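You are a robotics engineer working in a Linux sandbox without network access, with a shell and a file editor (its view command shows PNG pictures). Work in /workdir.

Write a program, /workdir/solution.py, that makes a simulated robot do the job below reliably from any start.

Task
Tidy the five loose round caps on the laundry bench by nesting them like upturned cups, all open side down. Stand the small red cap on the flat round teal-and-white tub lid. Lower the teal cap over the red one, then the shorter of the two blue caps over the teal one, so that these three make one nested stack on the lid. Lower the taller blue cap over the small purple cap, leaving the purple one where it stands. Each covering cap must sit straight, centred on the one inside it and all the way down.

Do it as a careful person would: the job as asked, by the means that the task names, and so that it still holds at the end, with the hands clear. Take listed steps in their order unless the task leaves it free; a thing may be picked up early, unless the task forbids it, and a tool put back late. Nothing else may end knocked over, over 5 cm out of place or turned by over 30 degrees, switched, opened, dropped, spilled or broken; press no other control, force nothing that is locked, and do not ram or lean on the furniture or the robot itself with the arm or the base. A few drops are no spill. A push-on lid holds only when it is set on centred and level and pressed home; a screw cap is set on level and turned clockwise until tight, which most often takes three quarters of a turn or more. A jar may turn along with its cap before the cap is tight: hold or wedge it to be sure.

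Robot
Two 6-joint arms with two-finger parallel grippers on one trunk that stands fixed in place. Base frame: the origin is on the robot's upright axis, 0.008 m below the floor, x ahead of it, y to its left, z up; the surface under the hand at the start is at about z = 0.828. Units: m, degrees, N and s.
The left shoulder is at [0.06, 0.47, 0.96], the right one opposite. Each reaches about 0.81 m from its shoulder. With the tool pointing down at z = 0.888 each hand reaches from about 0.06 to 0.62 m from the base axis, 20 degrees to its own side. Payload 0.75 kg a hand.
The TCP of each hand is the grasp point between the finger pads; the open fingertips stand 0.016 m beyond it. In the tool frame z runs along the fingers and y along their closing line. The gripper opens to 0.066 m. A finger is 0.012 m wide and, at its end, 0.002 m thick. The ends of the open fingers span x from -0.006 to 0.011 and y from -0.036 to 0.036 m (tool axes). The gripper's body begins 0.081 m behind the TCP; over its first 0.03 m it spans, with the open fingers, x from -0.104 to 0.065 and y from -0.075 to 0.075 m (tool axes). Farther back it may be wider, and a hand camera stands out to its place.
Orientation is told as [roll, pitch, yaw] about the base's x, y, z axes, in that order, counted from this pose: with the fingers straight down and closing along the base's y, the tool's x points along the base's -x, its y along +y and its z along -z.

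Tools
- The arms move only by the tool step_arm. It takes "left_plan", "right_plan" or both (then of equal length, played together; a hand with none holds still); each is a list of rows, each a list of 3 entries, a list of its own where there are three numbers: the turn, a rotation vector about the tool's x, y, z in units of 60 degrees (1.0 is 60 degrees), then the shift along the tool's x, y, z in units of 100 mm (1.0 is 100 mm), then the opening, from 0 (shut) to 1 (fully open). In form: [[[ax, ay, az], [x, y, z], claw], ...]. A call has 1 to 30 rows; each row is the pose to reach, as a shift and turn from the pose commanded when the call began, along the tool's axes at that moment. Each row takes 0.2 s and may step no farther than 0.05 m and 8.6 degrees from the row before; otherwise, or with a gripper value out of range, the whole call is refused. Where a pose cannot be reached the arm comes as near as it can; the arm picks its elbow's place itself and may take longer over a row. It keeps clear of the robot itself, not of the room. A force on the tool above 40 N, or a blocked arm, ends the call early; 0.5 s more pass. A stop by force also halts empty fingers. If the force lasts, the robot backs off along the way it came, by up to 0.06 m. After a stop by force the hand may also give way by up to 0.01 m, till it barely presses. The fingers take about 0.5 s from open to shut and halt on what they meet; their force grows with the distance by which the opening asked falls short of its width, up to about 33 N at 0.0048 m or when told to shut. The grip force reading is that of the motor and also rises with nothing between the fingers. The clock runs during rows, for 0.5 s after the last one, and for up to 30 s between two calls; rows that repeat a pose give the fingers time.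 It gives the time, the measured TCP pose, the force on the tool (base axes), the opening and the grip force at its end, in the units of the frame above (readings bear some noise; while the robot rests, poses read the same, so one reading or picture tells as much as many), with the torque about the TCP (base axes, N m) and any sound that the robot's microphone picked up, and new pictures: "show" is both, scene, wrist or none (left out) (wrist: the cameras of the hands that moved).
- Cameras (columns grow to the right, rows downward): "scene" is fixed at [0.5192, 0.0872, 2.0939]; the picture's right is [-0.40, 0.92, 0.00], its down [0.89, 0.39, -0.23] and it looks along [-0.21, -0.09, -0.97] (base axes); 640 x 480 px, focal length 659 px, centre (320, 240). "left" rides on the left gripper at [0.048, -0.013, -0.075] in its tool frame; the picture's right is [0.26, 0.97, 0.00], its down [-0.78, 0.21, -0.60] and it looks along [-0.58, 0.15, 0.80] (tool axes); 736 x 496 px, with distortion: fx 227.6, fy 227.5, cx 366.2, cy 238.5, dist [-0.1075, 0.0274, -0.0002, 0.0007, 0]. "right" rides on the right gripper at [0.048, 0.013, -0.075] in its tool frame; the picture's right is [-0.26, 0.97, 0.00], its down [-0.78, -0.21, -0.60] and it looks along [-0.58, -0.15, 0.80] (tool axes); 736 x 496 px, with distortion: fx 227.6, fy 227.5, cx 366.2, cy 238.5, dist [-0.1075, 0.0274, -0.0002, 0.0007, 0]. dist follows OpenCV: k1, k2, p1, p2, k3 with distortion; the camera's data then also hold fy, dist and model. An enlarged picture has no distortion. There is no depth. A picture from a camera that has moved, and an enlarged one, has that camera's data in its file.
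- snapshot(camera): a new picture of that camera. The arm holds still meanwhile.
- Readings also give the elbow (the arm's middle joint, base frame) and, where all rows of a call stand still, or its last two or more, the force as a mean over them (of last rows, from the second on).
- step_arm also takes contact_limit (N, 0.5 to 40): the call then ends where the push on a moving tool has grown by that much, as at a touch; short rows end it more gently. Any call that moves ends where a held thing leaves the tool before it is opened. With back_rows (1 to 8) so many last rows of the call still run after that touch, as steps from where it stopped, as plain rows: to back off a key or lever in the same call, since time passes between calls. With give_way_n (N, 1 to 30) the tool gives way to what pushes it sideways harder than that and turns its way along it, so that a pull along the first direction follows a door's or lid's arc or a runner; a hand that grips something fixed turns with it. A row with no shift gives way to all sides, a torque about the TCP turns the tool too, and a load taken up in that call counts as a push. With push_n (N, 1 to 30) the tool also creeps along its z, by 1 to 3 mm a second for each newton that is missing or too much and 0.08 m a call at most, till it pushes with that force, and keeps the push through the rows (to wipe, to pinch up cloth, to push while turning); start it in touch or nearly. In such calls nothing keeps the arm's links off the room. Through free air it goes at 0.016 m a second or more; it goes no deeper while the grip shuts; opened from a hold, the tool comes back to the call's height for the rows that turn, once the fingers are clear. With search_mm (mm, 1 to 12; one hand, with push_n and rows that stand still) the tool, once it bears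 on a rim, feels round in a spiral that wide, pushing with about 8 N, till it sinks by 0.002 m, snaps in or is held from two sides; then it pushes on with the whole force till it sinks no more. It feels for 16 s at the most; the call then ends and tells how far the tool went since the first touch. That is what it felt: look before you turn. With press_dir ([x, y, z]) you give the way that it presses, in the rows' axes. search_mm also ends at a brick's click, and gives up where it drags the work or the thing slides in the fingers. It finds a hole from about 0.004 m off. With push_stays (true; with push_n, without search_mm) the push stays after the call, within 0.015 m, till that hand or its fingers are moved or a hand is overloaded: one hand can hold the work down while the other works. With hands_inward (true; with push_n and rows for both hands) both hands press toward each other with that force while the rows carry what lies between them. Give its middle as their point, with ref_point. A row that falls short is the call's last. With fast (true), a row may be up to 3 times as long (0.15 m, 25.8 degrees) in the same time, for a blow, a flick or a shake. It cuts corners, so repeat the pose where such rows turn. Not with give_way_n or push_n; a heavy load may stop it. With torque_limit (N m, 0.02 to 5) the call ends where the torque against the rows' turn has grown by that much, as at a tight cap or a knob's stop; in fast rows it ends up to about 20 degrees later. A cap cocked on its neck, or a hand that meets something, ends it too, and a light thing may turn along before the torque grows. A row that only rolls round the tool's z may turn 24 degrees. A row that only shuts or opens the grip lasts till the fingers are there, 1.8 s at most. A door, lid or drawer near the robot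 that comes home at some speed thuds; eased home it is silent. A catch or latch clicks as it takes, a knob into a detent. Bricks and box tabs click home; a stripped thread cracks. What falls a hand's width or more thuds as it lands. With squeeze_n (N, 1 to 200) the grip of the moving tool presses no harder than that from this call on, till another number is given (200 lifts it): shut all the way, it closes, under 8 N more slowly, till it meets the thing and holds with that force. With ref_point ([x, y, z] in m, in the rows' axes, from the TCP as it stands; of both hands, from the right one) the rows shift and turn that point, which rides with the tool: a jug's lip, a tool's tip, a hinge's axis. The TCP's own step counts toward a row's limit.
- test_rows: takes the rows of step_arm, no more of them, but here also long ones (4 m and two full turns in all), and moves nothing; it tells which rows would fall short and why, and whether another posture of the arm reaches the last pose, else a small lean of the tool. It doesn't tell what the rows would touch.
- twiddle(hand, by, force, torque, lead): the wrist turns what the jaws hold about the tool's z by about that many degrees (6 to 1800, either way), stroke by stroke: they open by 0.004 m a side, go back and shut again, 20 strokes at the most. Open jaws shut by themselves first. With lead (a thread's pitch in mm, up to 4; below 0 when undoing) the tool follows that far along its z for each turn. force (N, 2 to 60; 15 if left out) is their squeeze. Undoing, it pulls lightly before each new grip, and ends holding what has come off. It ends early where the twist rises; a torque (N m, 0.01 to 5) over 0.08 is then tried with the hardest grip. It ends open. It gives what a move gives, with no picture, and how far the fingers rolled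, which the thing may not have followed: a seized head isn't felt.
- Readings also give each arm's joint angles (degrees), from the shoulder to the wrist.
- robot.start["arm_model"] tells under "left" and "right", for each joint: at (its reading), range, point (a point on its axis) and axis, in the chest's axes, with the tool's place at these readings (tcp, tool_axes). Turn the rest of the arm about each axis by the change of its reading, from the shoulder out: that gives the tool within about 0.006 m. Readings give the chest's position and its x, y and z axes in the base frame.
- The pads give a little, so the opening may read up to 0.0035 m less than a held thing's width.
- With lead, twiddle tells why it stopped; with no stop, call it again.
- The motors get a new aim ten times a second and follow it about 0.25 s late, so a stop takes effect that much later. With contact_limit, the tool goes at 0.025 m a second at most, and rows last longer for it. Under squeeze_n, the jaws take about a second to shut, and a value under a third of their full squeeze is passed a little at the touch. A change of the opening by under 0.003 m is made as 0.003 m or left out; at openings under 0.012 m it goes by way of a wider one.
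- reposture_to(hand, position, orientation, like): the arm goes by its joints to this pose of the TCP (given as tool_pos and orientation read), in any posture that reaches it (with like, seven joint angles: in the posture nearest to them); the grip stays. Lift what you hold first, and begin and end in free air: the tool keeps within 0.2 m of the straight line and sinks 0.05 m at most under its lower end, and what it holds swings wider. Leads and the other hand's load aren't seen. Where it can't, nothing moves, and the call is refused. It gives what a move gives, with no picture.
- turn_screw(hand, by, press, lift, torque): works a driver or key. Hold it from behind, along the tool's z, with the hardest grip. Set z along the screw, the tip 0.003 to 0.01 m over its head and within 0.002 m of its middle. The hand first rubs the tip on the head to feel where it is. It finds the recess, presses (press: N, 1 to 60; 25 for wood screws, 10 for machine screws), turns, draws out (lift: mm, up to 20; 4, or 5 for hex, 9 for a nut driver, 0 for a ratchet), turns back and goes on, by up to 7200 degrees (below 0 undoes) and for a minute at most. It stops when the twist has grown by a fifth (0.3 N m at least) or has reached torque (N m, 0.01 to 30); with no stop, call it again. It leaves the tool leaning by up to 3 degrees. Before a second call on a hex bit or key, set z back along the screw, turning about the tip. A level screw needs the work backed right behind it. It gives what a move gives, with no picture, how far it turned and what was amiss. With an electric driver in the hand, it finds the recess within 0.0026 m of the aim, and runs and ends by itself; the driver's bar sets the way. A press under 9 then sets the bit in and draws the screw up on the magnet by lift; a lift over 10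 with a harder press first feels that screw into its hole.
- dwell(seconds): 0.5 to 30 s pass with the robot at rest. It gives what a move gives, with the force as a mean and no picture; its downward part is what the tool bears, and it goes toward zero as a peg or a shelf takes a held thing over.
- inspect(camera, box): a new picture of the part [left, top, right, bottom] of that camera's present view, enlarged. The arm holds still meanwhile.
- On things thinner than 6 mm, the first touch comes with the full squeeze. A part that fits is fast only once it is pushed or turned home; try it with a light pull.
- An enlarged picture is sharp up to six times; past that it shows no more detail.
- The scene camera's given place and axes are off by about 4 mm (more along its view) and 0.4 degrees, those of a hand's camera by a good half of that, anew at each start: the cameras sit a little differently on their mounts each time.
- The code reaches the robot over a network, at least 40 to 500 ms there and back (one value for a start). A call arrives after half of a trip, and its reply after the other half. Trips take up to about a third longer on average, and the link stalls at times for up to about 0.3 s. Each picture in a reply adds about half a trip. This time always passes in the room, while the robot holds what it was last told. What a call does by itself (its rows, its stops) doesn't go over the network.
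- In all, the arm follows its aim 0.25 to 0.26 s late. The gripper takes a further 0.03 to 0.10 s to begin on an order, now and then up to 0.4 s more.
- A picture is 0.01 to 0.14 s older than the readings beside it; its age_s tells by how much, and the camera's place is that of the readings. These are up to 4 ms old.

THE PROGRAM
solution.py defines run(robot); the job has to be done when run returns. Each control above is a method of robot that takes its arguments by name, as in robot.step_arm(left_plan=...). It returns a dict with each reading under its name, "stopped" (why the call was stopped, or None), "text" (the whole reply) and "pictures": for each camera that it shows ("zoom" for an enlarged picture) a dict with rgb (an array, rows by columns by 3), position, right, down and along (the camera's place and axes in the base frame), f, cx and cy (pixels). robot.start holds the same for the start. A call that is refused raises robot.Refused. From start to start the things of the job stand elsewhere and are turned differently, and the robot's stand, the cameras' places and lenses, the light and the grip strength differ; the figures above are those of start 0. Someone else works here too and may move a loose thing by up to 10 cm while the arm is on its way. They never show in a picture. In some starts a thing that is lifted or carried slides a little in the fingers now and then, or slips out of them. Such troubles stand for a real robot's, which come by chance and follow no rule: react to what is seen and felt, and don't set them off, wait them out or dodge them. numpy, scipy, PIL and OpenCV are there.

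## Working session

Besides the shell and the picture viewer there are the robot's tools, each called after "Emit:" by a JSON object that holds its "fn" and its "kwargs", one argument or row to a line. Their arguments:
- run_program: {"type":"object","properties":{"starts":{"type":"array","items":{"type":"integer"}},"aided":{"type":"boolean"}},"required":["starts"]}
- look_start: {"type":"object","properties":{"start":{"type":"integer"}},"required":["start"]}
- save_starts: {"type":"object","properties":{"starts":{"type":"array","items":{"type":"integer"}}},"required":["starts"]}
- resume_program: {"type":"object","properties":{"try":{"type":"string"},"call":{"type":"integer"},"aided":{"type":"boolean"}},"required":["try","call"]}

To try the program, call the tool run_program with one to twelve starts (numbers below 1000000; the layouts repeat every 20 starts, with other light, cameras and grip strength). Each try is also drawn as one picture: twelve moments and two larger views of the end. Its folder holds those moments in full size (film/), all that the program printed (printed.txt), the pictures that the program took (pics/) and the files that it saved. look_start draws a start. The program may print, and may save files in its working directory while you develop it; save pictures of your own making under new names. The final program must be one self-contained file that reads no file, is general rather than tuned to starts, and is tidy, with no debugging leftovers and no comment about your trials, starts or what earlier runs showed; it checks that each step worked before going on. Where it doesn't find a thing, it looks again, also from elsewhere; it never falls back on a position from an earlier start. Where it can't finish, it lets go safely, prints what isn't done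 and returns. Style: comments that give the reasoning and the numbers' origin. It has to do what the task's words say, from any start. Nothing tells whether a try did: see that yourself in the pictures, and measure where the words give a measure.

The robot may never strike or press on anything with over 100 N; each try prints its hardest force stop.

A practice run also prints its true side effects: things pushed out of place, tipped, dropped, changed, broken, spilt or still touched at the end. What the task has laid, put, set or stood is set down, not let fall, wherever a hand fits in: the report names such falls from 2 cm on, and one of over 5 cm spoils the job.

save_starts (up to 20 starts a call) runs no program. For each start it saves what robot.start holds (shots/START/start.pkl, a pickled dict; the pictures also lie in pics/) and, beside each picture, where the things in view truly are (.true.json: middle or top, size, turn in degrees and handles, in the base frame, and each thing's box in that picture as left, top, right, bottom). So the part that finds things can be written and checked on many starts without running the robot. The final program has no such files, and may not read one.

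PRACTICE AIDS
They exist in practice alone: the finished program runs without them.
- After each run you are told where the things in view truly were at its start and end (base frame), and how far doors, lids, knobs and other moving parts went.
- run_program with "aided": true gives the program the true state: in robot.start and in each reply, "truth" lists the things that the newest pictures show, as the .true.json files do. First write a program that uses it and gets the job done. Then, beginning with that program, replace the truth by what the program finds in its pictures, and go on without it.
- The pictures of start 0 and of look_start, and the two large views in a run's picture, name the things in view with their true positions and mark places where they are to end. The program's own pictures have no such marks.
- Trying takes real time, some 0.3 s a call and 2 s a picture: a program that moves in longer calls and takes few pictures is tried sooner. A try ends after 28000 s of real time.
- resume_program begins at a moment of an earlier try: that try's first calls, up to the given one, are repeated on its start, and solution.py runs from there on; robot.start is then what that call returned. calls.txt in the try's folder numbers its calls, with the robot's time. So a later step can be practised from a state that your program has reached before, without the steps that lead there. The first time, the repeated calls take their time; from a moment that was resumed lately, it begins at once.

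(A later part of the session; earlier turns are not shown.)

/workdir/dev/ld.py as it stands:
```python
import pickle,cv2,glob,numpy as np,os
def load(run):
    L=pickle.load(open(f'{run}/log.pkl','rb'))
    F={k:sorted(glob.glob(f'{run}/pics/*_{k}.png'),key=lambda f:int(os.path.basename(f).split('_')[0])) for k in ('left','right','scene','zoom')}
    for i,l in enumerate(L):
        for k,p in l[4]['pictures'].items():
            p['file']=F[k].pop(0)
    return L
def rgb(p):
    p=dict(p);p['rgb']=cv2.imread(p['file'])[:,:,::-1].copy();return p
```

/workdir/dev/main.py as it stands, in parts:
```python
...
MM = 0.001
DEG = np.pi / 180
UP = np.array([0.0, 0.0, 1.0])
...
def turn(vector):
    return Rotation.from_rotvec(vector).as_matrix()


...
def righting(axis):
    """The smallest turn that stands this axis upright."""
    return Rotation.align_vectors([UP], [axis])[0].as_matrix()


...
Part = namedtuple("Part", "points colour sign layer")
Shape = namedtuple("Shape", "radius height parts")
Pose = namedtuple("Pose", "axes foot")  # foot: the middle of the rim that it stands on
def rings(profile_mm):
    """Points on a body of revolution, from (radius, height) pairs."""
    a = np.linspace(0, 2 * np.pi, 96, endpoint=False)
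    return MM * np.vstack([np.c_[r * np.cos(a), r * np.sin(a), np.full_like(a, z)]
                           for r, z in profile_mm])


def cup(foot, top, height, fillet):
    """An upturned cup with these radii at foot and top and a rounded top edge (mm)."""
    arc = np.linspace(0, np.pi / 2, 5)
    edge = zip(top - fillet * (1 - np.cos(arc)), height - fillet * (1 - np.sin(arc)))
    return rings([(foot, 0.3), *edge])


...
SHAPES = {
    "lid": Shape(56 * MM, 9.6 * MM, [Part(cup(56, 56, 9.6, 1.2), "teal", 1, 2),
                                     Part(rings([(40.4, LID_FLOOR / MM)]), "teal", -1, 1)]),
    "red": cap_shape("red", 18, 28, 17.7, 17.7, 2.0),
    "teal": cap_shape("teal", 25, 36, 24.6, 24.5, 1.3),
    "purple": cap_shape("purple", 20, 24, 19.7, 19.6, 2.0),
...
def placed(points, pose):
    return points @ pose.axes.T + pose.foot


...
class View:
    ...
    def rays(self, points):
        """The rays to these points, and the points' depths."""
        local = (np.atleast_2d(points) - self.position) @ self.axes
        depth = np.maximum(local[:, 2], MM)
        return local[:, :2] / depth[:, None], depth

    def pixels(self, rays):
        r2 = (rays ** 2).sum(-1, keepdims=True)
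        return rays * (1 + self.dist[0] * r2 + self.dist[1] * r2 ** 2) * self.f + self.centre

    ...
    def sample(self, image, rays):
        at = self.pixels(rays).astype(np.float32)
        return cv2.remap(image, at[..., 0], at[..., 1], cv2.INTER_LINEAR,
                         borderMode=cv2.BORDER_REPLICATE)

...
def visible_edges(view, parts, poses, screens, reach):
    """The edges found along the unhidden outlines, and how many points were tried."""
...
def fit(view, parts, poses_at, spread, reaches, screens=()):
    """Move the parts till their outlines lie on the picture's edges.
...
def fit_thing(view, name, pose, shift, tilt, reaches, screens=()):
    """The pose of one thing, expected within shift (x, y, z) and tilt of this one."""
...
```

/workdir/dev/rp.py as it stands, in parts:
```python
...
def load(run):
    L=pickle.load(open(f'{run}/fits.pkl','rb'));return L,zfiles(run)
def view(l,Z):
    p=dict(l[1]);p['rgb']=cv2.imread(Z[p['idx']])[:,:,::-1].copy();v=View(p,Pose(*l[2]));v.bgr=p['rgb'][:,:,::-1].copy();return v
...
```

View /workdir/pics/a.png

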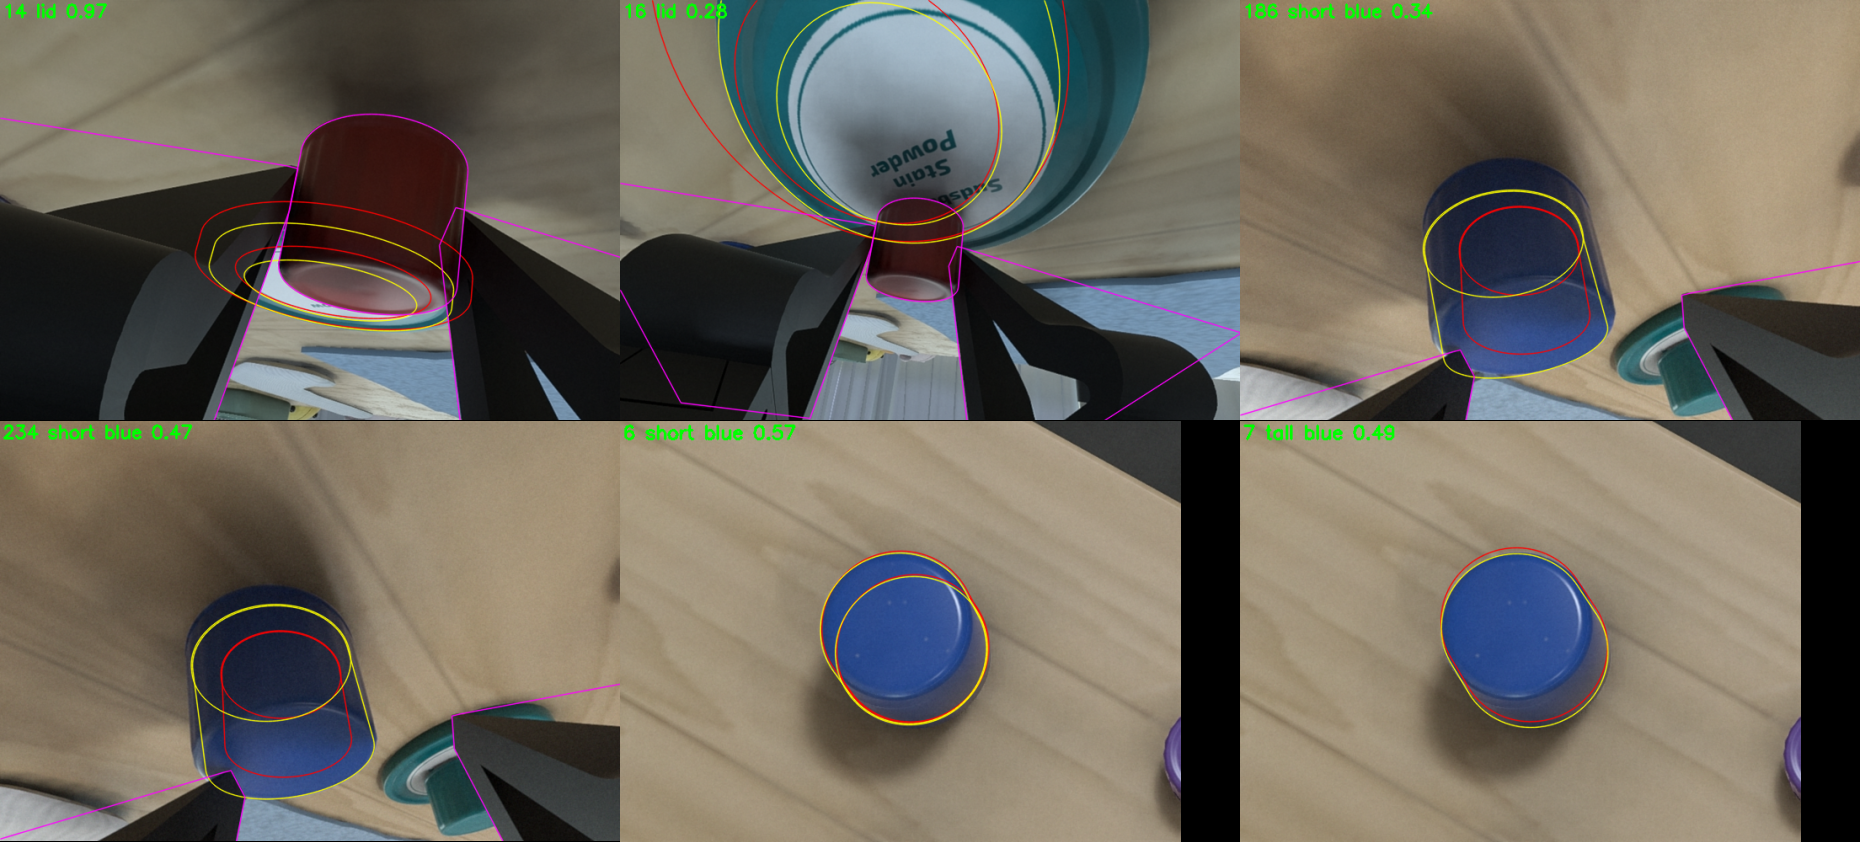

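```bash
cd /workdir && cat dev/probe_common.py | head -60; ls runs; ls runs/004*/pics/*zoom.png | wc -l; cat dev/shape.py | head -50
```

```text
import numpy as np, pickle, time
from scipy.spatial.transform import Rotation as Rot
R0=np.diag([-1.,1,-1])
def rpy2R(o): return Rot.from_euler('xyz',o,degrees=True).as_matrix()@R0
def R2rpy(R): return Rot.from_matrix(R@R0).as_euler('xyz',degrees=True)
LOG=[]
class Arm:
    def __init__(s,robot,h):
        s.r=robot;s.h=h;s.last=robot.start
        s.p=np.array(robot.start[h+'_tool_pos']);s.R=rpy2R(robot.start[h+'_orientation']);s.g=1.
    def log(s,tag,rep):
        s.last=rep;h=s.h
        LOG.append((tag,h,s.p.copy(),s.R.copy(),rep))
        print(tag,h,'t',rep['t'],'cmd',np.round(s.p,4),np.round(R2rpy(s.R),1),'err',np.round((np.array(rep[h+'_tool_pos'])-s.p)*1e3,1),rep[h+'_orientation'],'F',rep[h+'_force'],'op',rep[h+'_opening'],rep[h+'_grasp_force'],rep[h+'_joint angles'],rep['stopped'])
        return rep
    def go(s,p=None,o=None,g=None,tag='go',step=0.03,hold=0,n=None,**kw):
        p=s.p if p is None else np.array(p,float);R=s.R if o is None else rpy2R(o)
        if g is not None:s.g=g
        rv=Rot.from_matrix(s.R.T@R).as_rotvec(degrees=True);d=s.R.T@(p-s.p)
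        n=n or int(max(1,np.ceil(np.linalg.norm(d)/step),np.ceil(np.linalg.norm(rv)/6)))
        rows=[[list(rv*k/n/60),list(d*k/n*10),s.g] for k in list(range(1,n+1))+[n]*hold]
        rep=s.r.step_arm(**{s.h+'_plan':rows},**kw)
        s.p=p;s.R=R
        return s.log(tag,rep)
    def rep(s,p,o,tag='rep'):
        rep=s.r.reposture_to(hand=s.h,position=list(p),orientation=list(o))
        s.p=np.array(p,float);s.R=rpy2R(o)
        return s.log(tag,rep)
def keep(tag,rep):
    LOG.append((tag,None,None,None,rep));return rep
def save(): pickle.dump(LOG,open('log.pkl','wb'))
SZ={(0.036,0.028):'red',(0.112,0.01):'lid',(0.05,0.036):'teal',(0.058,0.04):'short',(0.057,0.052):'tall',(0.04,0.024):'purple'}
def truth(rep):
    T=rep['truth']
    if isinstance(T,dict): T=T.get('things',T)
    return {SZ[(t['size'][0],t['size'][2])]:t for t in T if t['name']=='lid'}
def proj(pic,P):
    d=np.array(P)-pic['position'];x=d@pic['right']/(d@pic['along']);y=d@pic['down']/(d@pic['along'])
    if pic.get('dist') is not None:
        k=pic['dist'];r=x*x+y*y;m=1+k[0]*r+k[1]*r*r;x=x*m;y=y*m
    return np.array([x*pic['f']+pic['cx'],y*pic['f']+pic['cy']])
IDX=[0,1,3,4,5,6]
class Kin:
    def __init__(s,start,h):
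        m=start['arm_model'][h];c=np.array([0,0,0.96])
        s.at=np.array(m['at'])[IDX];s.pt=np.array(m['point'])[IDX]+c;a=np.array(m['axis'])[IDX];s.ax=a/np.linalg.norm(a,axis=1)[:,None]
        s.tcp=np.array(m['tcp'])+c;s.R=Rot.from_matrix(np.array(m['tool_axes']).T).as_matrix()
    def fk(s,q,jac=False):
        R=np.eye(3);t=np.zeros(3);A=[];P=[]
        for a,p,d in zip(s.ax,s.pt,np.radians(q-s.at)):
            A.append(R@a);P.append(R@p+t)
            Q=Rot.from_rotvec(a*d).as_matrix();t=t+R@(p-Q@p);R=R@Q
        p=R@s.tcp+t;R=R@s.R
        if jac:
            A=np.array(A);return p,R,np.vstack([np.cross(A,p-np.array(P)).T,A.T])
        return p,R
    def ik(s,p,R,q):
        q=np.array(q,float)
        for i in range(100):
            p1,R1,J=s.fk(q,True);e=np.r_[p-p1,Rot.from_matrix(R@R1.T).as_rotvec()]
002_start0
003_start0
004_start0
005_start1
005_start2
006_start0
25
import sys;sys.path.insert(0,'dev')
from probe_common import *
from ld import *
from vis import *
from scipy.optimize import least_squares
np.set_printoptions(linewidth=200,suppress=True,precision=2)
L=load('runs/004_start0');T=truth(L[0][4])
# rim, height, foot, top, fillet, beadh
P={'red':[18,28,17.7,17.5,2,1.5],'teal':[25,36,24.7,24.5,2,1.5],'short':[29,40,28.7,28.5,2,1.5],'tall':[28.5,52,28.4,27,4,1.0],'purple':[20,24,19.7,19.5,2,1.5],'lid':[56,9.6,55.5,2,40,8.5]}
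COL={'short':'blue','tall':'blue','lid':'teal'}
def parts(n,p):
    c=COL.get(n,n)
    if n=='lid':return [Part(cup(p[0],p[2],p[1],p[3]),c,1,2),Part(rings([(p[4],p[5])]),c,-1,1)]
    if n=='tall':return [Part(cup(p[0],p[3],p[1],p[4]),c,1,0)]
    return [Part(cup(p[2],p[3],p[1],p[4]),c,1,0),Part(rings([(p[0],0.3),(p[0],p[5])]),c,1,0)]
def finger(r,h):
    R=rpy2R(r[h+'_orientation']);o=r[h+'_opening']/2
    return [np.array([[x,s*(o+y),z] for x,y,z in [(.006,0,.016),(-.006,0,.016),(.006,.002,.016),(.027,0,-.035),(.027,.025,-.035),(-.008,0,-.06),(-.008,.025,-.06)]])@R.T+r[h+'_tool_pos'] for s in (1,-1)]
if __name__=='__main__':
  ims=[]
  for n in P:
    V=[]
    for i,l in enumerate(L):
        if l[1]: last=l
        if l[0] in('z_'+n,'w_'+n):
            p=rgb(l[4]['pictures']['zoom']);v=View(p);c=np.array(T[n]['centre']);c[2]=0.828
            ps=parts(n,P[n]);sc=finger(last[4],last[1])
            for k in range(2):
                s=match(v,ps[0].colour,ps[0].points+c,sc);c=c+v.axes[:,:2]@s/v.f*v.rays(c)[1][0]
            place=lambda x:[(turn([x[3],x[4],0]),x[:3])]*2
            d={};x,q,sd=fit(v,ps,place,np.r_[c,0,0],np.array([.05,.05,.05,.1,.1]),np.array([6,6,4,3,2,1,1])*MM,sc,dbg=d)
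            V.append([v,x,sc,p,last])
    def res(z,show=False):
        p=np.array(P[n],float);p[free]=z;o=[]
        for w in V:
            d={};x,q,sd=fit(w[0],parts(n,p),place,w[1],np.array([.05,.05,.05,.1,.1]),np.array([1.2,1.2])*MM,w[2],dbg=d)
            o.append(np.mean(np.minimum(np.abs(d['miss'])/MM,0.3)))
            if show:
                tcp=np.array(w[4][4][w[4][1]+'_tool_pos']);E=turn([x[3],x[4],0]).T
                print(n,w[4][1],'tcp true-read',(np.r_[T[n]['centre'][:2],0.828]-E@(x[:3]-tcp)-tcp)*1e3,'tilt',np.degrees(x[3:]),'q',round(q,2),sd[:3]*1e3,np.degrees(sd[3:]),round(o[-1],3))
                if w is V[0]:ims.append(draw(w[0],w[3]['rgb'],d)[:496])
        return np.mean(o)
    from scipy.optimize import minimize
    free=[2,3,4,5] if n=='lid' else [3,4] if n=='tall' else [2,3,4]
    z=np.array(P[n],float)[free]
    r=minimize(res,z,method='Nelder-Mead',options=dict(initial_simplex=np.vstack([z,z-0.4*np.eye(len(z))]),xatol=0.03,fatol=3e-4,maxfev=120))
    print(n,r.x);res(r.x,True)
  cv2.imwrite('pics/a.png',cv2.resize(np.vstack([np.hstack(ims[:3]),np.hstack(ims[3:])])[:,:,::-1],None,fx=.85,fy=.85,interpolation=cv2.INTER_AREA))
```

```bash
cd /workdir && python - <<'E'
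import sys;sys.path.insert(0,'dev')
from rp import *
L,Z=load('runs/006_start0')
ims=[]
for i in (0,1,2,3,4,7):
    l=L[i];v=view(l,Z);p=Pose(*l[4][0]);c=v.pixels(v.rays(p.foot+UP*SHAPES[l[3][0]].height/2)[0])[0]
    r=int((SHAPES[l[3][0]].radius*1.5 if i else .062)*v.f/1.3);x,y=int(c[0]),int(c[1])
    ims.append(cv2.resize(v.bgr[max(y-r,0):y+r,x-r:x+r],(600,600),interpolation=cv2.INTER_CUBIC));print(v.f,v.size)
cv2.imwrite('pics/a.png',np.vstack([np.hstack(ims[:3]),np.hstack(ims[3:])]))
E
```

```text
3944.0 [640 480]
3944.0 [640 480]
3956.4 [640 480]
3944.0 [640 480]
3956.4 [640 480]
3956.4 [640 480]
```

View /workdir/pics/a.png

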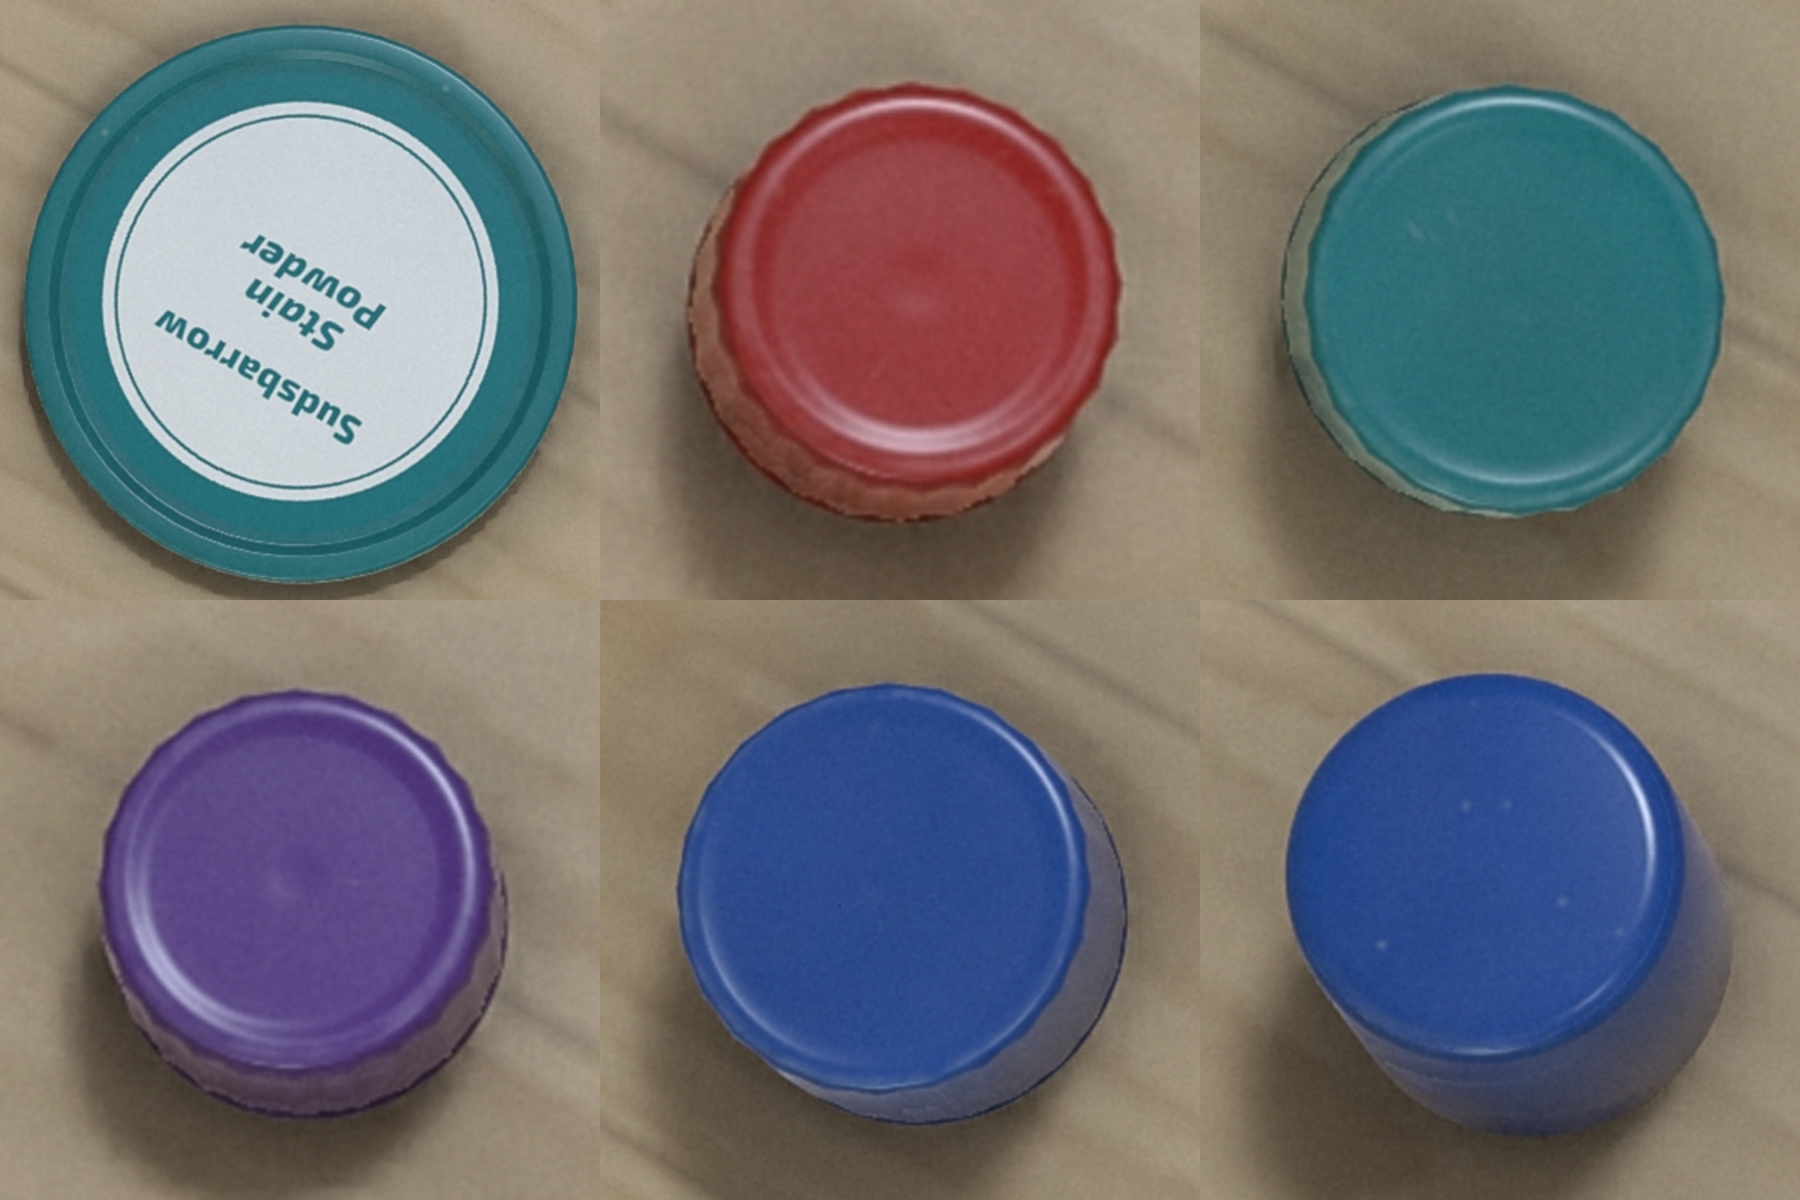

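```bash
cd /workdir && cat > dev/cal1.py <<'E'
import sys;sys.path.insert(0,'dev')
from rp import *
from scipy.optimize import least_squares
L,Z=load('runs/006_start0')
T={'red':(357,130),'lid':(444,9),'teal':(464,178),'short blue':(455,-163),'tall blue':(339,-210),'purple':(333,-89)}
ims=[]
# unwrap each thing about its top centre at true height, camera as given
obs={}
for i in (0,1,2,3,4,7):
    l=L[i];v=view(l,Z);n=l[3][0];p=Pose(*l[4][0]);S=SHAPES[n]
    zt=0.828+S.height-(1.5*MM if n!='tall blue' else 3*MM)
    c=p.foot+UP*S.height;c=v.position+(c-v.position)*(zt-v.position[2])/(c-v.position)[2]
    R=S.radius-1*MM
    a=np.linspace(0,2*np.pi,360,endpoint=False);u=np.c_[np.cos(a),np.sin(a),0*a]
    for it in range(6):
        rr=R+np.linspace(-2.5,2.5,101)*MM*(1 if it<2 else .35)
        P=c+u[:,None]*rr[None,:,None];ry=v.rays(P.reshape(-1,3))[0].reshape(360,-1,2)
        g=np.linalg.norm(gaussian_filter1d(v.sample(v.root,ry),4,axis=1,order=1),axis=2);r=rr[g.argmax(1)]
        away=u@(c-v.position)>-0.02 if n=='tall blue' else a>-1
        f=least_squares(lambda x:(r-x[2]-u[:,:2]@x[:2])[away]/MM,[0,0,R],loss='cauchy',f_scale=.3,x_scale=MM).x
        c=c+np.r_[f[:2],0];R=f[2]
    obs[n]=(c,R);print(n,c*1e3,R*1e3,np.percentile(r[away]*1e3,[10,50,90]))
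A=np.array([obs[n][0][:2]*1e3 for n in obs]);B=np.array([T[n] for n in obs],float)
a=(A-A.mean(0))@[1,1j];b=(B-B.mean(0))@[1,1j];s=(a.conj()@b)/(a.conj()@a);print('scale',abs(s),np.angle(s,deg=True),a*s-b,B.mean(0)-A.mean(0))
for n in obs:print(n,obs[n][1]*1e3*abs(s))
print(v.position)
E
python dev/cal1.py
```

```text
lid [429.69  17.1  836.1 ] 54.89527525216082 [54.46 54.9  55.15]
red [342.45 137.49 854.5 ] 17.08642085502158 [16.37 17.09 17.28]
teal [448.66 185.91 862.5 ] 24.152915047710444 [23.84 24.14 24.35]
purple [318.05 -82.03 850.5 ] 18.45798007999434 [18.23 18.44 18.98]
short blue [ 441.02 -155.81  866.5 ] 27.628201510102663 [27.44 27.61 28.19]
tall blue [ 324.71 -202.75  877.  ] 27.228607074142612 [27.14 27.23 27.32]
scale 0.9984016936771908 -0.13663447011443378 [ 0.27+0.45j  0.45-0.14j -0.39-0.05j -0.43-0.25j  0.16-0.21j -0.06+0.21j] [14.57 -7.48]
lid 54.80753578663294
red 17.05911152053482
teal 24.114311290875413
purple 18.4284785737262
short blue 27.58404318094122
tall blue 27.18508741929472
[0.52 0.09 2.09]
```

```bash
cd /workdir && python - <<'E'
import json,glob,numpy as np
H=[]
for s in range(20):
    T=[t for t in json.load(open(f'shots/{s}/pics/000_scene.true.json'))['things'] if t['name']=='lid']
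    if len(T)==6:H.append([[t['foot_top_z'][1]-t['foot_top_z'][0],2*(t['centre'][2]-t['foot_top_z'][0])] for t in T])
print(len(H),np.mean(H,0).T*1e3)
E
python dev/rp.py 006 9 11 13 33 236 237 raw; grep "     fit" runs/006_start0/dbg.txt | awk '{print $2,$3,$4,$5,$NF}' | awk 'NR>24' | tr '\n' ';' | sed 's/thing //g' | cut -c1-5000
```

```text
20 [[28.    9.65 36.   40.   52.   24.  ]
 [28.    9.9  36.   40.   52.   24.  ]]
24 tall blue 0.49;25 lid z21 0.97;26 stack red z21 8.4];27 lid z22 0.98;28 stack red z22 8.4];29 lid z23 0.98;30 stack red z23 8.4];31 lid z24 0.95;32 stack red z24 8.4];33 lid z25 0.94;34 stack red z25 8.4];35 red z26 0.83;36 lid z26 0.96;37 red z27 0.79;38 lid z27 0.89;39 red z28 0.82;40 lid z28 0.89;41 red z29 0.79;42 lid z29 0.88;43 red z30 0.88;44 lid z30 0.87;45 red z31 0.79;46 lid z31 0.88;47 red z32 0.86;48 lid z32 0.85;49 red z33 0.80;50 lid z33 0.87;51 red z34 0.82;52 lid z34 0.86;53 red z35 0.76;54 lid z35 0.90;55 red z36 0.80;56 lid z36 0.89;57 red z37 0.83;58 lid z37 0.87;59 red z38 0.81;60 lid z38 0.87;61 red z39 0.80;62 lid z39 0.87;63 red z40 0.78;64 lid z40 0.88;65 red z41 0.79;66 lid z41 0.86;67 red z42 0.79;68 lid z42 0.83;69 red z43 0.74;70 lid z43 0.84;71 red z44 0.77;72 lid z44 0.85;73 red z45 0.76;74 lid z45 0.85;75 red z46 0.79;76 lid z46 0.84;77 red z47 0.78;78 lid z47 0.83;79 red z48 0.75;80 lid z48 0.84;81 red z49 0.77;82 lid z49 0.84;83 red z50 0.77;84 lid z50 0.84;85 red z51 0.78;86 lid z51 0.83;87 lid z52 0.90;88 red z53 0.61;89 teal z54 0.66;90 purple z55 0.61;91 short blue 0.62;92 tall blue 0.32;93 short blue 0.57;94 tall blue 0.49;95 teal z58 0.84;96 teal z59 0.84;97 teal z60 0.86;98 teal z61 0.87;99 teal z62 0.94;100 teal z63 0.76;101 lid z63 0.97;102 stack red z63 8.4];103 teal z64 0.74;104 lid z64 0.98;105 stack red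 z64 8.4];106 teal z65 0.71;107 lid z65 0.93;108 stack red z65 8.4];109 teal z66 0.68;110 lid z66 0.92;111 stack red z66 8.4];112 teal z67 0.74;113 lid z67 0.87;114 stack red z67 8.4];115 teal z68 0.70;116 lid z68 0.85;117 stack red z68 8.4];118 teal z69 0.69;119 lid z69 0.89;120 stack red z69 8.4];121 teal z70 0.60;122 teal z70 0.57;123 lid z70 0.90;124 stack red z70 8.4];125 teal z71 0.63;126 lid z71 0.90;127 stack red z71 8.4];128 teal z72 0.62;129 lid z72 0.89;130 stack red z72 8.4];131 teal z73 0.65;132 lid z73 0.91;133 stack red z73 8.4];134 teal z74 0.63;135 lid z74 0.90;136 stack red z74 8.4];137 teal z75 0.62;138 lid z75 0.89;139 stack red z75 8.4];140 teal z76 0.64;141 lid z76 0.90;142 stack red z76 8.4];143 teal z77 0.64;144 lid z77 0.87;145 stack red z77 8.4];146 teal z78 0.65;147 lid z78 0.90;148 stack red z78 8.4];149 teal z79 0.65;150 lid z79 0.89;151 stack red z79 8.4];152 teal z80 0.67;153 lid z80 0.89;154 stack red z80 8.4];155 teal z81 0.63;156 lid z81 0.89;157 stack red z81 8.4];158 teal z82 0.65;159 lid z82 0.90;160 stack red z82 8.4];161 teal z83 0.67;162 lid z83 0.88;163 stack red z83 8.4];164 teal z84 0.65;165 lid z84 0.87;166 stack red z84 8.4];167 teal z85 0.65;168 lid z85 0.88;169 stack red z85 8.4];170 teal z86 0.68;171 lid z86 0.89;172 stack red z86 8.4];173 teal z87 0.64;174 lid z87 0.88;175 stack red z87 8.4];176 teal z88 0.65;177 lid z88 0.88;178 stack red z88 8.4];179 lid z89 0.90;180 teal z90 0.76;181 purple z91 0.59;182 short blue 0.62;183 tall blue 0.32;184 short blue 0.57;185 tall blue 0.48;186 short blue 0.34;187 lid z95 0.90;188 teal z96 0.75;189 purple z97 0.57;190 short blue 0.62;191 tall blue 0.36;192 short blue 0.57;193 tall blue 0.47;194 short blue 0.42;195 lid z101 0.92;196 teal z102 0.75;197 purple z103 0.57;198 short blue 0.61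;199 tall blue 0.41;200 short blue 0.58;201 tall blue 0.48;202 short blue 0.35;203 lid z107 0.90;204 teal z108 0.75;205 purple z109 0.58;206 short blue 0.61;207 tall blue 0.37;208 short blue 0.55;209 tall blue 0.49;210 short blue 0.39;211 lid z113 0.90;212 teal z114 0.75;213 purple z115 0.62;214 short blue 0.61;215 tall blue 0.37;216 short blue 0.58;217 tall blue 0.49;218 short blue 0.38;219 lid z119 0.89;220 teal z120 0.75;221 purple z121 0.60;222 short blue 0.59;223 tall blue 0.34;224 short blue 0.58;225 tall blue 0.50;226 short blue 0.23;227 lid z125 0.90;228 teal z126 0.75;229 purple z127 0.59;230 short blue 0.61;231 tall blue 0.36;232 short blue 0.59;233 tall blue 0.49;234 short blue 0.47;235 short blue 0.71;236 short blue 0.87;237 short blue 0.88;238 short blue 0.73;239 short blue 0.67;240 lid z135 0.93;241 stack teal z135 8.4];242 short blue 0.80;243 lid z136 0.98;244 stack teal z136 8.4];245 short blue 0.80;246 lid z137 0.99;247 stack teal z137 8.4];248 short blue 0.69;249 lid z138 0.98;250 stack teal z138 8.4];251 short blue 0.73;252 lid z139 0.88;253 stack teal z139 8.4];254 short blue 0.75;255 lid z140 0.72;256 stack teal z140 8.4];257 short blue 0.73;258 lid z141 0.73;259 stack teal z141 8.4];260 short blue 0.72;261 lid z142 0.75;262 stack teal z142 8.4];263 short blue 0.71;264 lid z143 0.70;265 stack teal z143 8.4];266 short blue 0.61;267 lid z144 0.69;268 stack teal z144 8.4];269 short blue 0.68;270 lid z145 0.63;271 stack teal z145 8.4];272 short blue 0.72;273 lid z146 0.64;274 stack teal z146 8.4];275 short blue 0.68;276 lid z147 0.67;277 stack teal z147 8.4];278 short blue 0.71;279 lid z148 0.67;280 stack teal z148 8.4];281 short blue 0.67;282 lid z149 0.67;283 stack teal z149 8.4];284 short blue 0.64;285 lid z150 0.66;286 stack teal z150 8.4];287 short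 blue 0.63;288 lid z151 
```

View /workdir/pics/a.png

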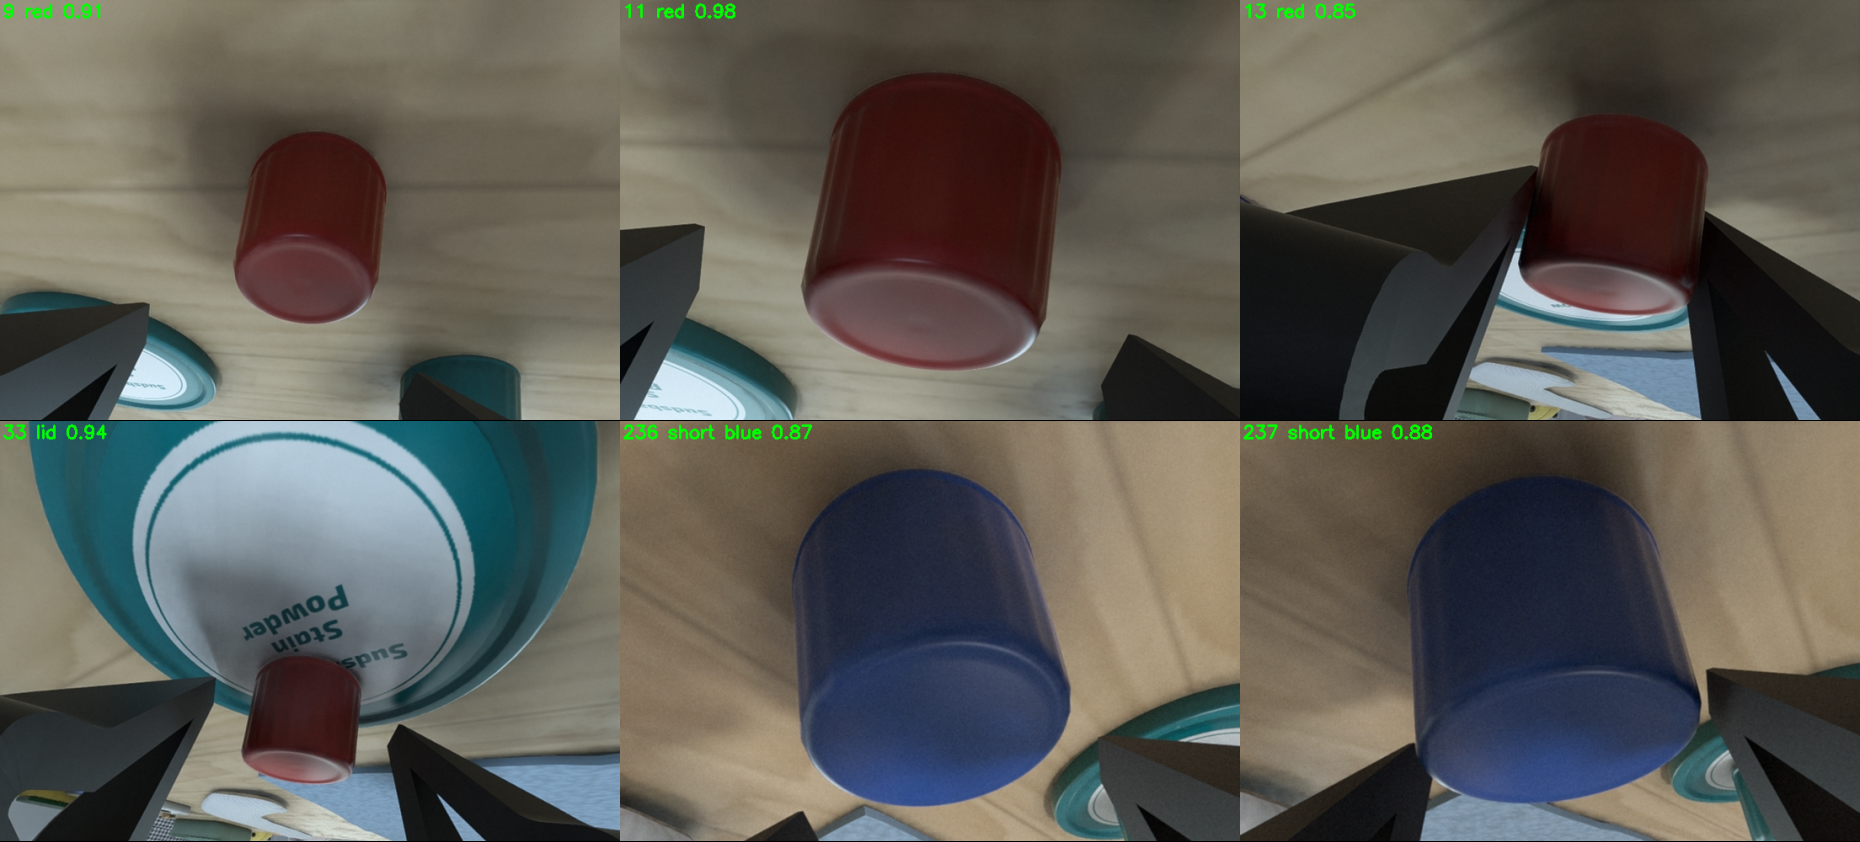

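```bash
cd /workdir && cat > dev/cal2.py <<'E'
import sys;sys.path.insert(0,'dev')
from rp import *
from scipy.optimize import least_squares
COL={'short blue':'blue','tall blue':'blue','lid':'teal'}
def parts(n,p):
    c=COL.get(n,n)
    if n=='lid':return [Part(cup(p[0],p[2],p[1],p[3]),c,1,2),Part(rings([(p[4],p[5])]),c,-1,1)]
    if n=='tall blue':return [Part(cup(p[0],p[3],p[1],p[4]),c,1,0)]
    return [Part(cup(p[2],p[3],p[1],p[4]),c,1,0),Part(rings([(p[0],0.3),(p[0],p[5])]),c,1,0)]
P={'red':[17.5,28,17.3,17.3,2,1.5],'teal':[24.5,36,24.3,24.3,2,1.5],'short blue':[28.5,40,28.3,28.3,2,1.5],'tall blue':[28,52,28,27.2,4,1.0],'purple':[19.5,24,19.3,19.3,2,1.5],'lid':[55,9.6,55,1.2,39.7,8.3]}
def joint(n,V,free):
    p=np.array(P[n],float)
    for reach in (2,1.2,.8,.8):
        E=[]
        for w in V:
            v,pose,sc=w;ps=parts(n,p)
            def at(x):return [Pose(pose.axes@turn([x[3],x[4],0]),pose.foot+x[:3])]*len(ps)
            x,q=fit(v,ps,at,[.01]*3+[.05]*2,np.array([reach])*MM,sc);w[1]=at(x)[0]
            E.append(visible_edges(v,ps,at(x),sc,reach*MM)[0])
        def one(k,pp,x):
            v,pose,sc=V[k];ps=parts(n,pp);po=Pose(pose.axes@turn([x[3]*DEG,x[4]*DEG,0]),pose.foot+x[:3]*MM);o=[]
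            for i,pts,nr,fd in E[k]:
                ry,d=v.rays(placed(ps[i].points,po));s=(ry@nr.T).max(0);o.append((s-(fd*nr).sum(1))*v.rays(placed(pts,po))[1]/MM)
            return np.concatenate(o),po
        def res(z):
            pp=p.copy();pp[free]=z[:len(free)]
            return np.concatenate([one(k,pp,z[len(free)+5*k:][:5])[0] for k in range(len(V))])
        r=least_squares(res,np.r_[p[free],np.zeros(5*len(V))+1e-3],loss='cauchy',f_scale=.15,jac='3-point',max_nfev=15)
        p[free]=r.x[:len(free)]
        for k in range(len(V)):V[k][1]=one(k,p,r.x[len(free)+5*k:][:5])[1]
    print(n,free,p,'mad',np.median(abs(r.fun)).round(3),np.percentile(abs(r.fun),80).round(3));return p
if __name__=='__main__':
    L,Z=load('runs/006_start0')
    for n,ids,frees in (('red',[8,9,11,12],[[2,3,4],[1,2,3,4]]),('teal',[95,96,98,99],[[2,3,4],[1,2,3,4]]),('short blue',[235,236,237,238],[[2,3,4],[1,2,3,4]]),('lid',[25,29,33,101,104,240,243],[[2,3,4,5],[1,2,3,4,5]])):
        for free in frees:
            V=[[view(L[i],Z),Pose(*L[i][4][0]),L[i][3][5] if len(L[i][3])>5 else []] for i in ids]
            joint(n,V,free)
            print('  ',[((w[1].foot-Pose(*L[i][4][0]).foot)*1e3).round(1).tolist() for w,i in zip(V,ids)],[(w[1].axes[:2,2]/DEG).round(1).tolist() for w in V])
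E
time python dev/cal2.py
```

```text
red [2, 3, 4] [17.5  28.   17.99 17.32  1.99  1.5 ] mad 0.044 0.138
   [[-0.1, 0.1, 0.5], [-0.2, 0.1, 0.4], [-0.3, 0.2, 0.4], [-0.3, 0.3, 0.3]] [[-1.0, 3.1], [-0.7, -0.0], [-0.0, -0.9], [0.2, -1.0]]
red [1, 2, 3, 4] [17.5  21.28 14.27 13.55 -0.07  1.5 ] mad 0.038 0.1
   [[-21.1, 8.2, 18.5], [-17.7, 4.5, 20.4], [-17.7, 4.8, 15.8], [-18.0, 4.9, 12.7]] [[-0.9, 3.1], [-1.7, 0.3], [-1.9, 0.0], [-1.5, -0.2]]
teal [2, 3, 4] [24.5  36.   24.42 24.15  2.26  1.5 ] mad 0.066 0.196
   [[-1.6, 0.3, 1.9], [-1.4, 0.3, 1.5], [-1.4, 0.3, 1.2], [-1.8, 0.4, 1.0]] [[1.5, 0.2], [-0.5, -0.2], [-0.1, 0.1], [1.3, 0.0]]
teal [1, 2, 3, 4] [24.5  34.19 24.33 23.72  0.42  1.5 ] mad 0.056 0.192
   [[-2.0, 0.4, 3.7], [-1.9, 0.4, 2.9], [-1.8, 0.4, 2.4], [-2.1, 0.5, 2.1]] [[-0.1, 0.5], [-2.1, 0.3], [-1.9, 0.6], [-0.7, 0.5]]
short blue [2, 3, 4] [28.5  40.   27.78 28.26  3.17  1.5 ] mad 0.062 0.255
   [[-0.8, -0.9, 1.7], [-0.7, -1.0, 1.6], [-0.7, -0.9, 1.1], [-0.4, -0.6, 0.5]] [[-0.5, -3.8], [-0.7, -0.6], [-0.5, -0.4], [-0.7, -0.9]]
short blue [1, 2, 3, 4] [28.5  38.   27.29 27.69  0.48  1.5 ] mad 0.068 0.281
   [[-0.9, -1.0, 2.7], [-0.9, -1.1, 2.7], [-1.0, -1.2, 2.3], [-0.6, -0.9, 1.7]] [[-1.9, -5.4], [-1.8, -2.0], [-1.0, -1.9], [-1.7, -2.0]]
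lid [2, 3, 4, 5] [55.    9.6  55.33  1.88 39.77  8.17] mad 0.037 0.098
   [[-0.3, 0.4, 1.9], [-0.7, 0.7, 1.6], [-0.7, 0.7, 1.1], [-1.1, 2.5, 2.1], [-0.9, 0.8, 1.8], [-0.7, -2.7, 2.1], [-0.9, -0.7, 1.8]] [[-0.9, 0.5], [-0.0, 0.0], [0.1, -0.1], [-0.3, -0.4], [-0.3, 0.1], [-0.2, -1.3], [-0.6, -0.3]]
lid [1, 2, 3, 4, 5] [55.    9.25 55.24  1.62 39.71  7.97] mad 0.035 0.093
   [[-0.4, 0.5, 2.2], [-0.8, 0.7, 2.0], [-0.8, 0.8, 1.4], [-1.2, 2.9, 2.7], [-1.0, 0.9, 2.1], [-0.8, -3.2, 2.6], [-1.0, -0.8, 2.2]] [[-0.9, 0.6], [-0.0, 0.1], [0.1, -0.1], [-0.4, -0.4], [-0.4, 0.2], [-0.3, -1.3], [-0.6, -0.3]]
real	0m25.731s
user	0m45.033s
sys	0m0.116s
```

```bash
cd /workdir && cat > dev/cal3.py <<'E'
import sys;sys.path.insert(0,'dev')
from rp import *
from cal2 import parts
def setshape(n,p): SHAPES[n]=Shape(p[0]*MM,p[1]*MM,parts(n,p))
L,Z=load('runs/006_start0')
setshape('lid',[55,9.6,55.2,1.8,39.75,8.2])
def refit(i,v,name=None,pose=None,sc=None):
    l=L[i];return fit_thing(v,name or l[3][0],pose or Pose(*l[4][0]),[.01]*3,3*DEG,np.array([3,2,1.2,1.2,.8])*MM,sc if sc is not None else (l[3][5] if len(l[3])>5 else []))
VV={}
for dw,fil in ((.1,2.0),(.2,2.0),(.2,2.6),(.35,2)):
    print('wall',dw,'fillet',fil)
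    for n,(R,h) in {'red':(17.5,28),'teal':(24.5,36),'short blue':(28.5,40)}.items(): setshape(n,[R,h,R-dw,R-dw,fil,1.5])
    for cap,ids in (('red',range(41,86,6)),('teal',[112,115,118,125,134,143,152,161]),('short blue',[254,257,260,263,266,269,272])):
        o=[]
        for i in ids:
            v=VV.setdefault(i,view(L[i],Z));a,qa=refit(i,v);b,qb=refit(i+1,v);T=L[i][5]
            d=(a.foot-b.foot)@righting(b.axes[:,2]).T;tr=np.array(T[cap]['centre'])-T['lid']['centre']
            u=(a.foot-v.position)*[1,1,0];u/=np.linalg.norm(u);e=d-tr*[1,1,0]
            t=a.axes[:,2]-b.axes[:,2]
            o.append([e@u*1e3,np.cross(u,e)[2]*1e3,d[2]*1e3,t@u/DEG,np.cross(u,t)[2]/DEG,qa,qb])
        print('  ',cap,np.mean(o,0),np.std(o,0))
E
time python dev/cal3.py
```

```text
wall 0.1 fillet 2.0
   red [-0.27  0.57 10.23  0.17 -0.11  0.83  0.84] [0.31 0.37 0.36 0.4  0.32 0.02 0.02]
   teal [-0.61  0.31 10.51  0.29  0.01  0.75  0.87] [0.26 0.27 0.8  0.3  0.13 0.03 0.01]
   short blue [-0.37  0.07 11.76 -0.12  0.58  0.72  0.67] [0.46 0.34 0.87 1.01 0.26 0.03 0.01]
wall 0.2 fillet 2.0
   red [-0.44  0.61 10.36  0.33 -0.34  0.81  0.84] [0.27 0.36 0.35 0.37 0.38 0.01 0.02]
   teal [-0.63  0.25 10.55  0.29  0.01  0.72  0.87] [0.29 0.26 0.82 0.34 0.15 0.04 0.01]
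   short blue [-0.41 -0.   11.77 -0.1   0.58  0.72  0.67] [0.42 0.35 0.87 1.01 0.26 0.04 0.01]
wall 0.2 fillet 2.6
   red [-0.9   0.57 10.71  0.6  -0.13  0.83  0.84] [0.3  0.37 0.37 0.43 0.35 0.02 0.02]
   teal [-1.02  0.3  10.87  0.58 -0.04  0.76  0.87] [0.32 0.26 0.82 0.34 0.16 0.03 0.01]
   short blue [-0.55  0.04 11.82  0.02  0.58  0.73  0.67] [0.43 0.35 0.87 1.02 0.26 0.04 0.01]
wall 0.35 fillet 2
   red [-0.67  0.63 10.52  0.54 -0.39  0.78  0.84] [0.28 0.35 0.35 0.36 0.43 0.02 0.02]
   teal [-0.63  0.18 10.59  0.27 -0.06  0.7   0.87] [0.29 0.25 0.81 0.36 0.14 0.03 0.01]
   short blue [-0.47 -0.09 11.79 -0.07  0.58  0.73  0.67] [0.34 0.34 0.89 1.01 0.26 0.05 0.01]
real	0m11.041s
user	0m10.753s
sys	0m0.437s
```

```bash
cd /workdir && cat > dev/probe7.py <<'E'
import numpy as np,pickle
SZ={(0.036,0.028):'red',(0.112,0.01):'lid',(0.05,0.036):'teal',(0.058,0.04):'short blue',(0.057,0.052):'tall blue',(0.04,0.024):'purple'}
def run(robot):
    T={SZ[(t['size'][0],t['size'][2])]:t for t in robot.start['truth'] if t['name']=='lid'}
    for h,s in (('left',1),('right',-1)):
        robot.reposture_to(hand=h,position=[.33,s*.47,1.06],orientation=[0,0,0],like=[0,12,0,76,0,92,0])
    p=robot.snapshot(camera='scene')['pictures']['scene'];O={'scene':p}
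    for n,t in T.items():
        d=np.array(t['centre'])-p['position'];x=d@p['right']/(d@p['along'])*p['f']+p['cx'];y=d@p['down']/(d@p['along'])*p['f']+p['cy']
        x=int(np.clip(x-54,0,640-108));y=int(np.clip(y-40,0,480-81))
        O[n]=robot.inspect(camera='scene',box=[x,y,x+108,y+81])['pictures']['zoom']
    pickle.dump((T,O),open('z.pkl','wb'))
E
python - <<'E'
import pickle,numpy as np
s=pickle.load(open('/workdir/shots/0/start.pkl','rb'));print(np.round(s['arm_model']['left']['point'],3),s['arm_model']['left']['range'])
E
cp dev/probe7.py solution.py
```

```text
[[ 0.06   0.47  -0.048]
 [ 0.06   0.47   0.   ]
 [ 0.06   0.47   0.   ]
 [ 0.136  0.376  0.281]
 [ 0.262  0.221  0.287]
 [ 0.325  0.144  0.29 ]
 [ 0.324  0.145  0.185]] [[-175.0, 175.0], [-104.0, 70.0], [0.0, 0.0], [2.0, 178.0], [-175.0, 175.0], [-105.0, 126.0], [-175.0, 175.0]]
```

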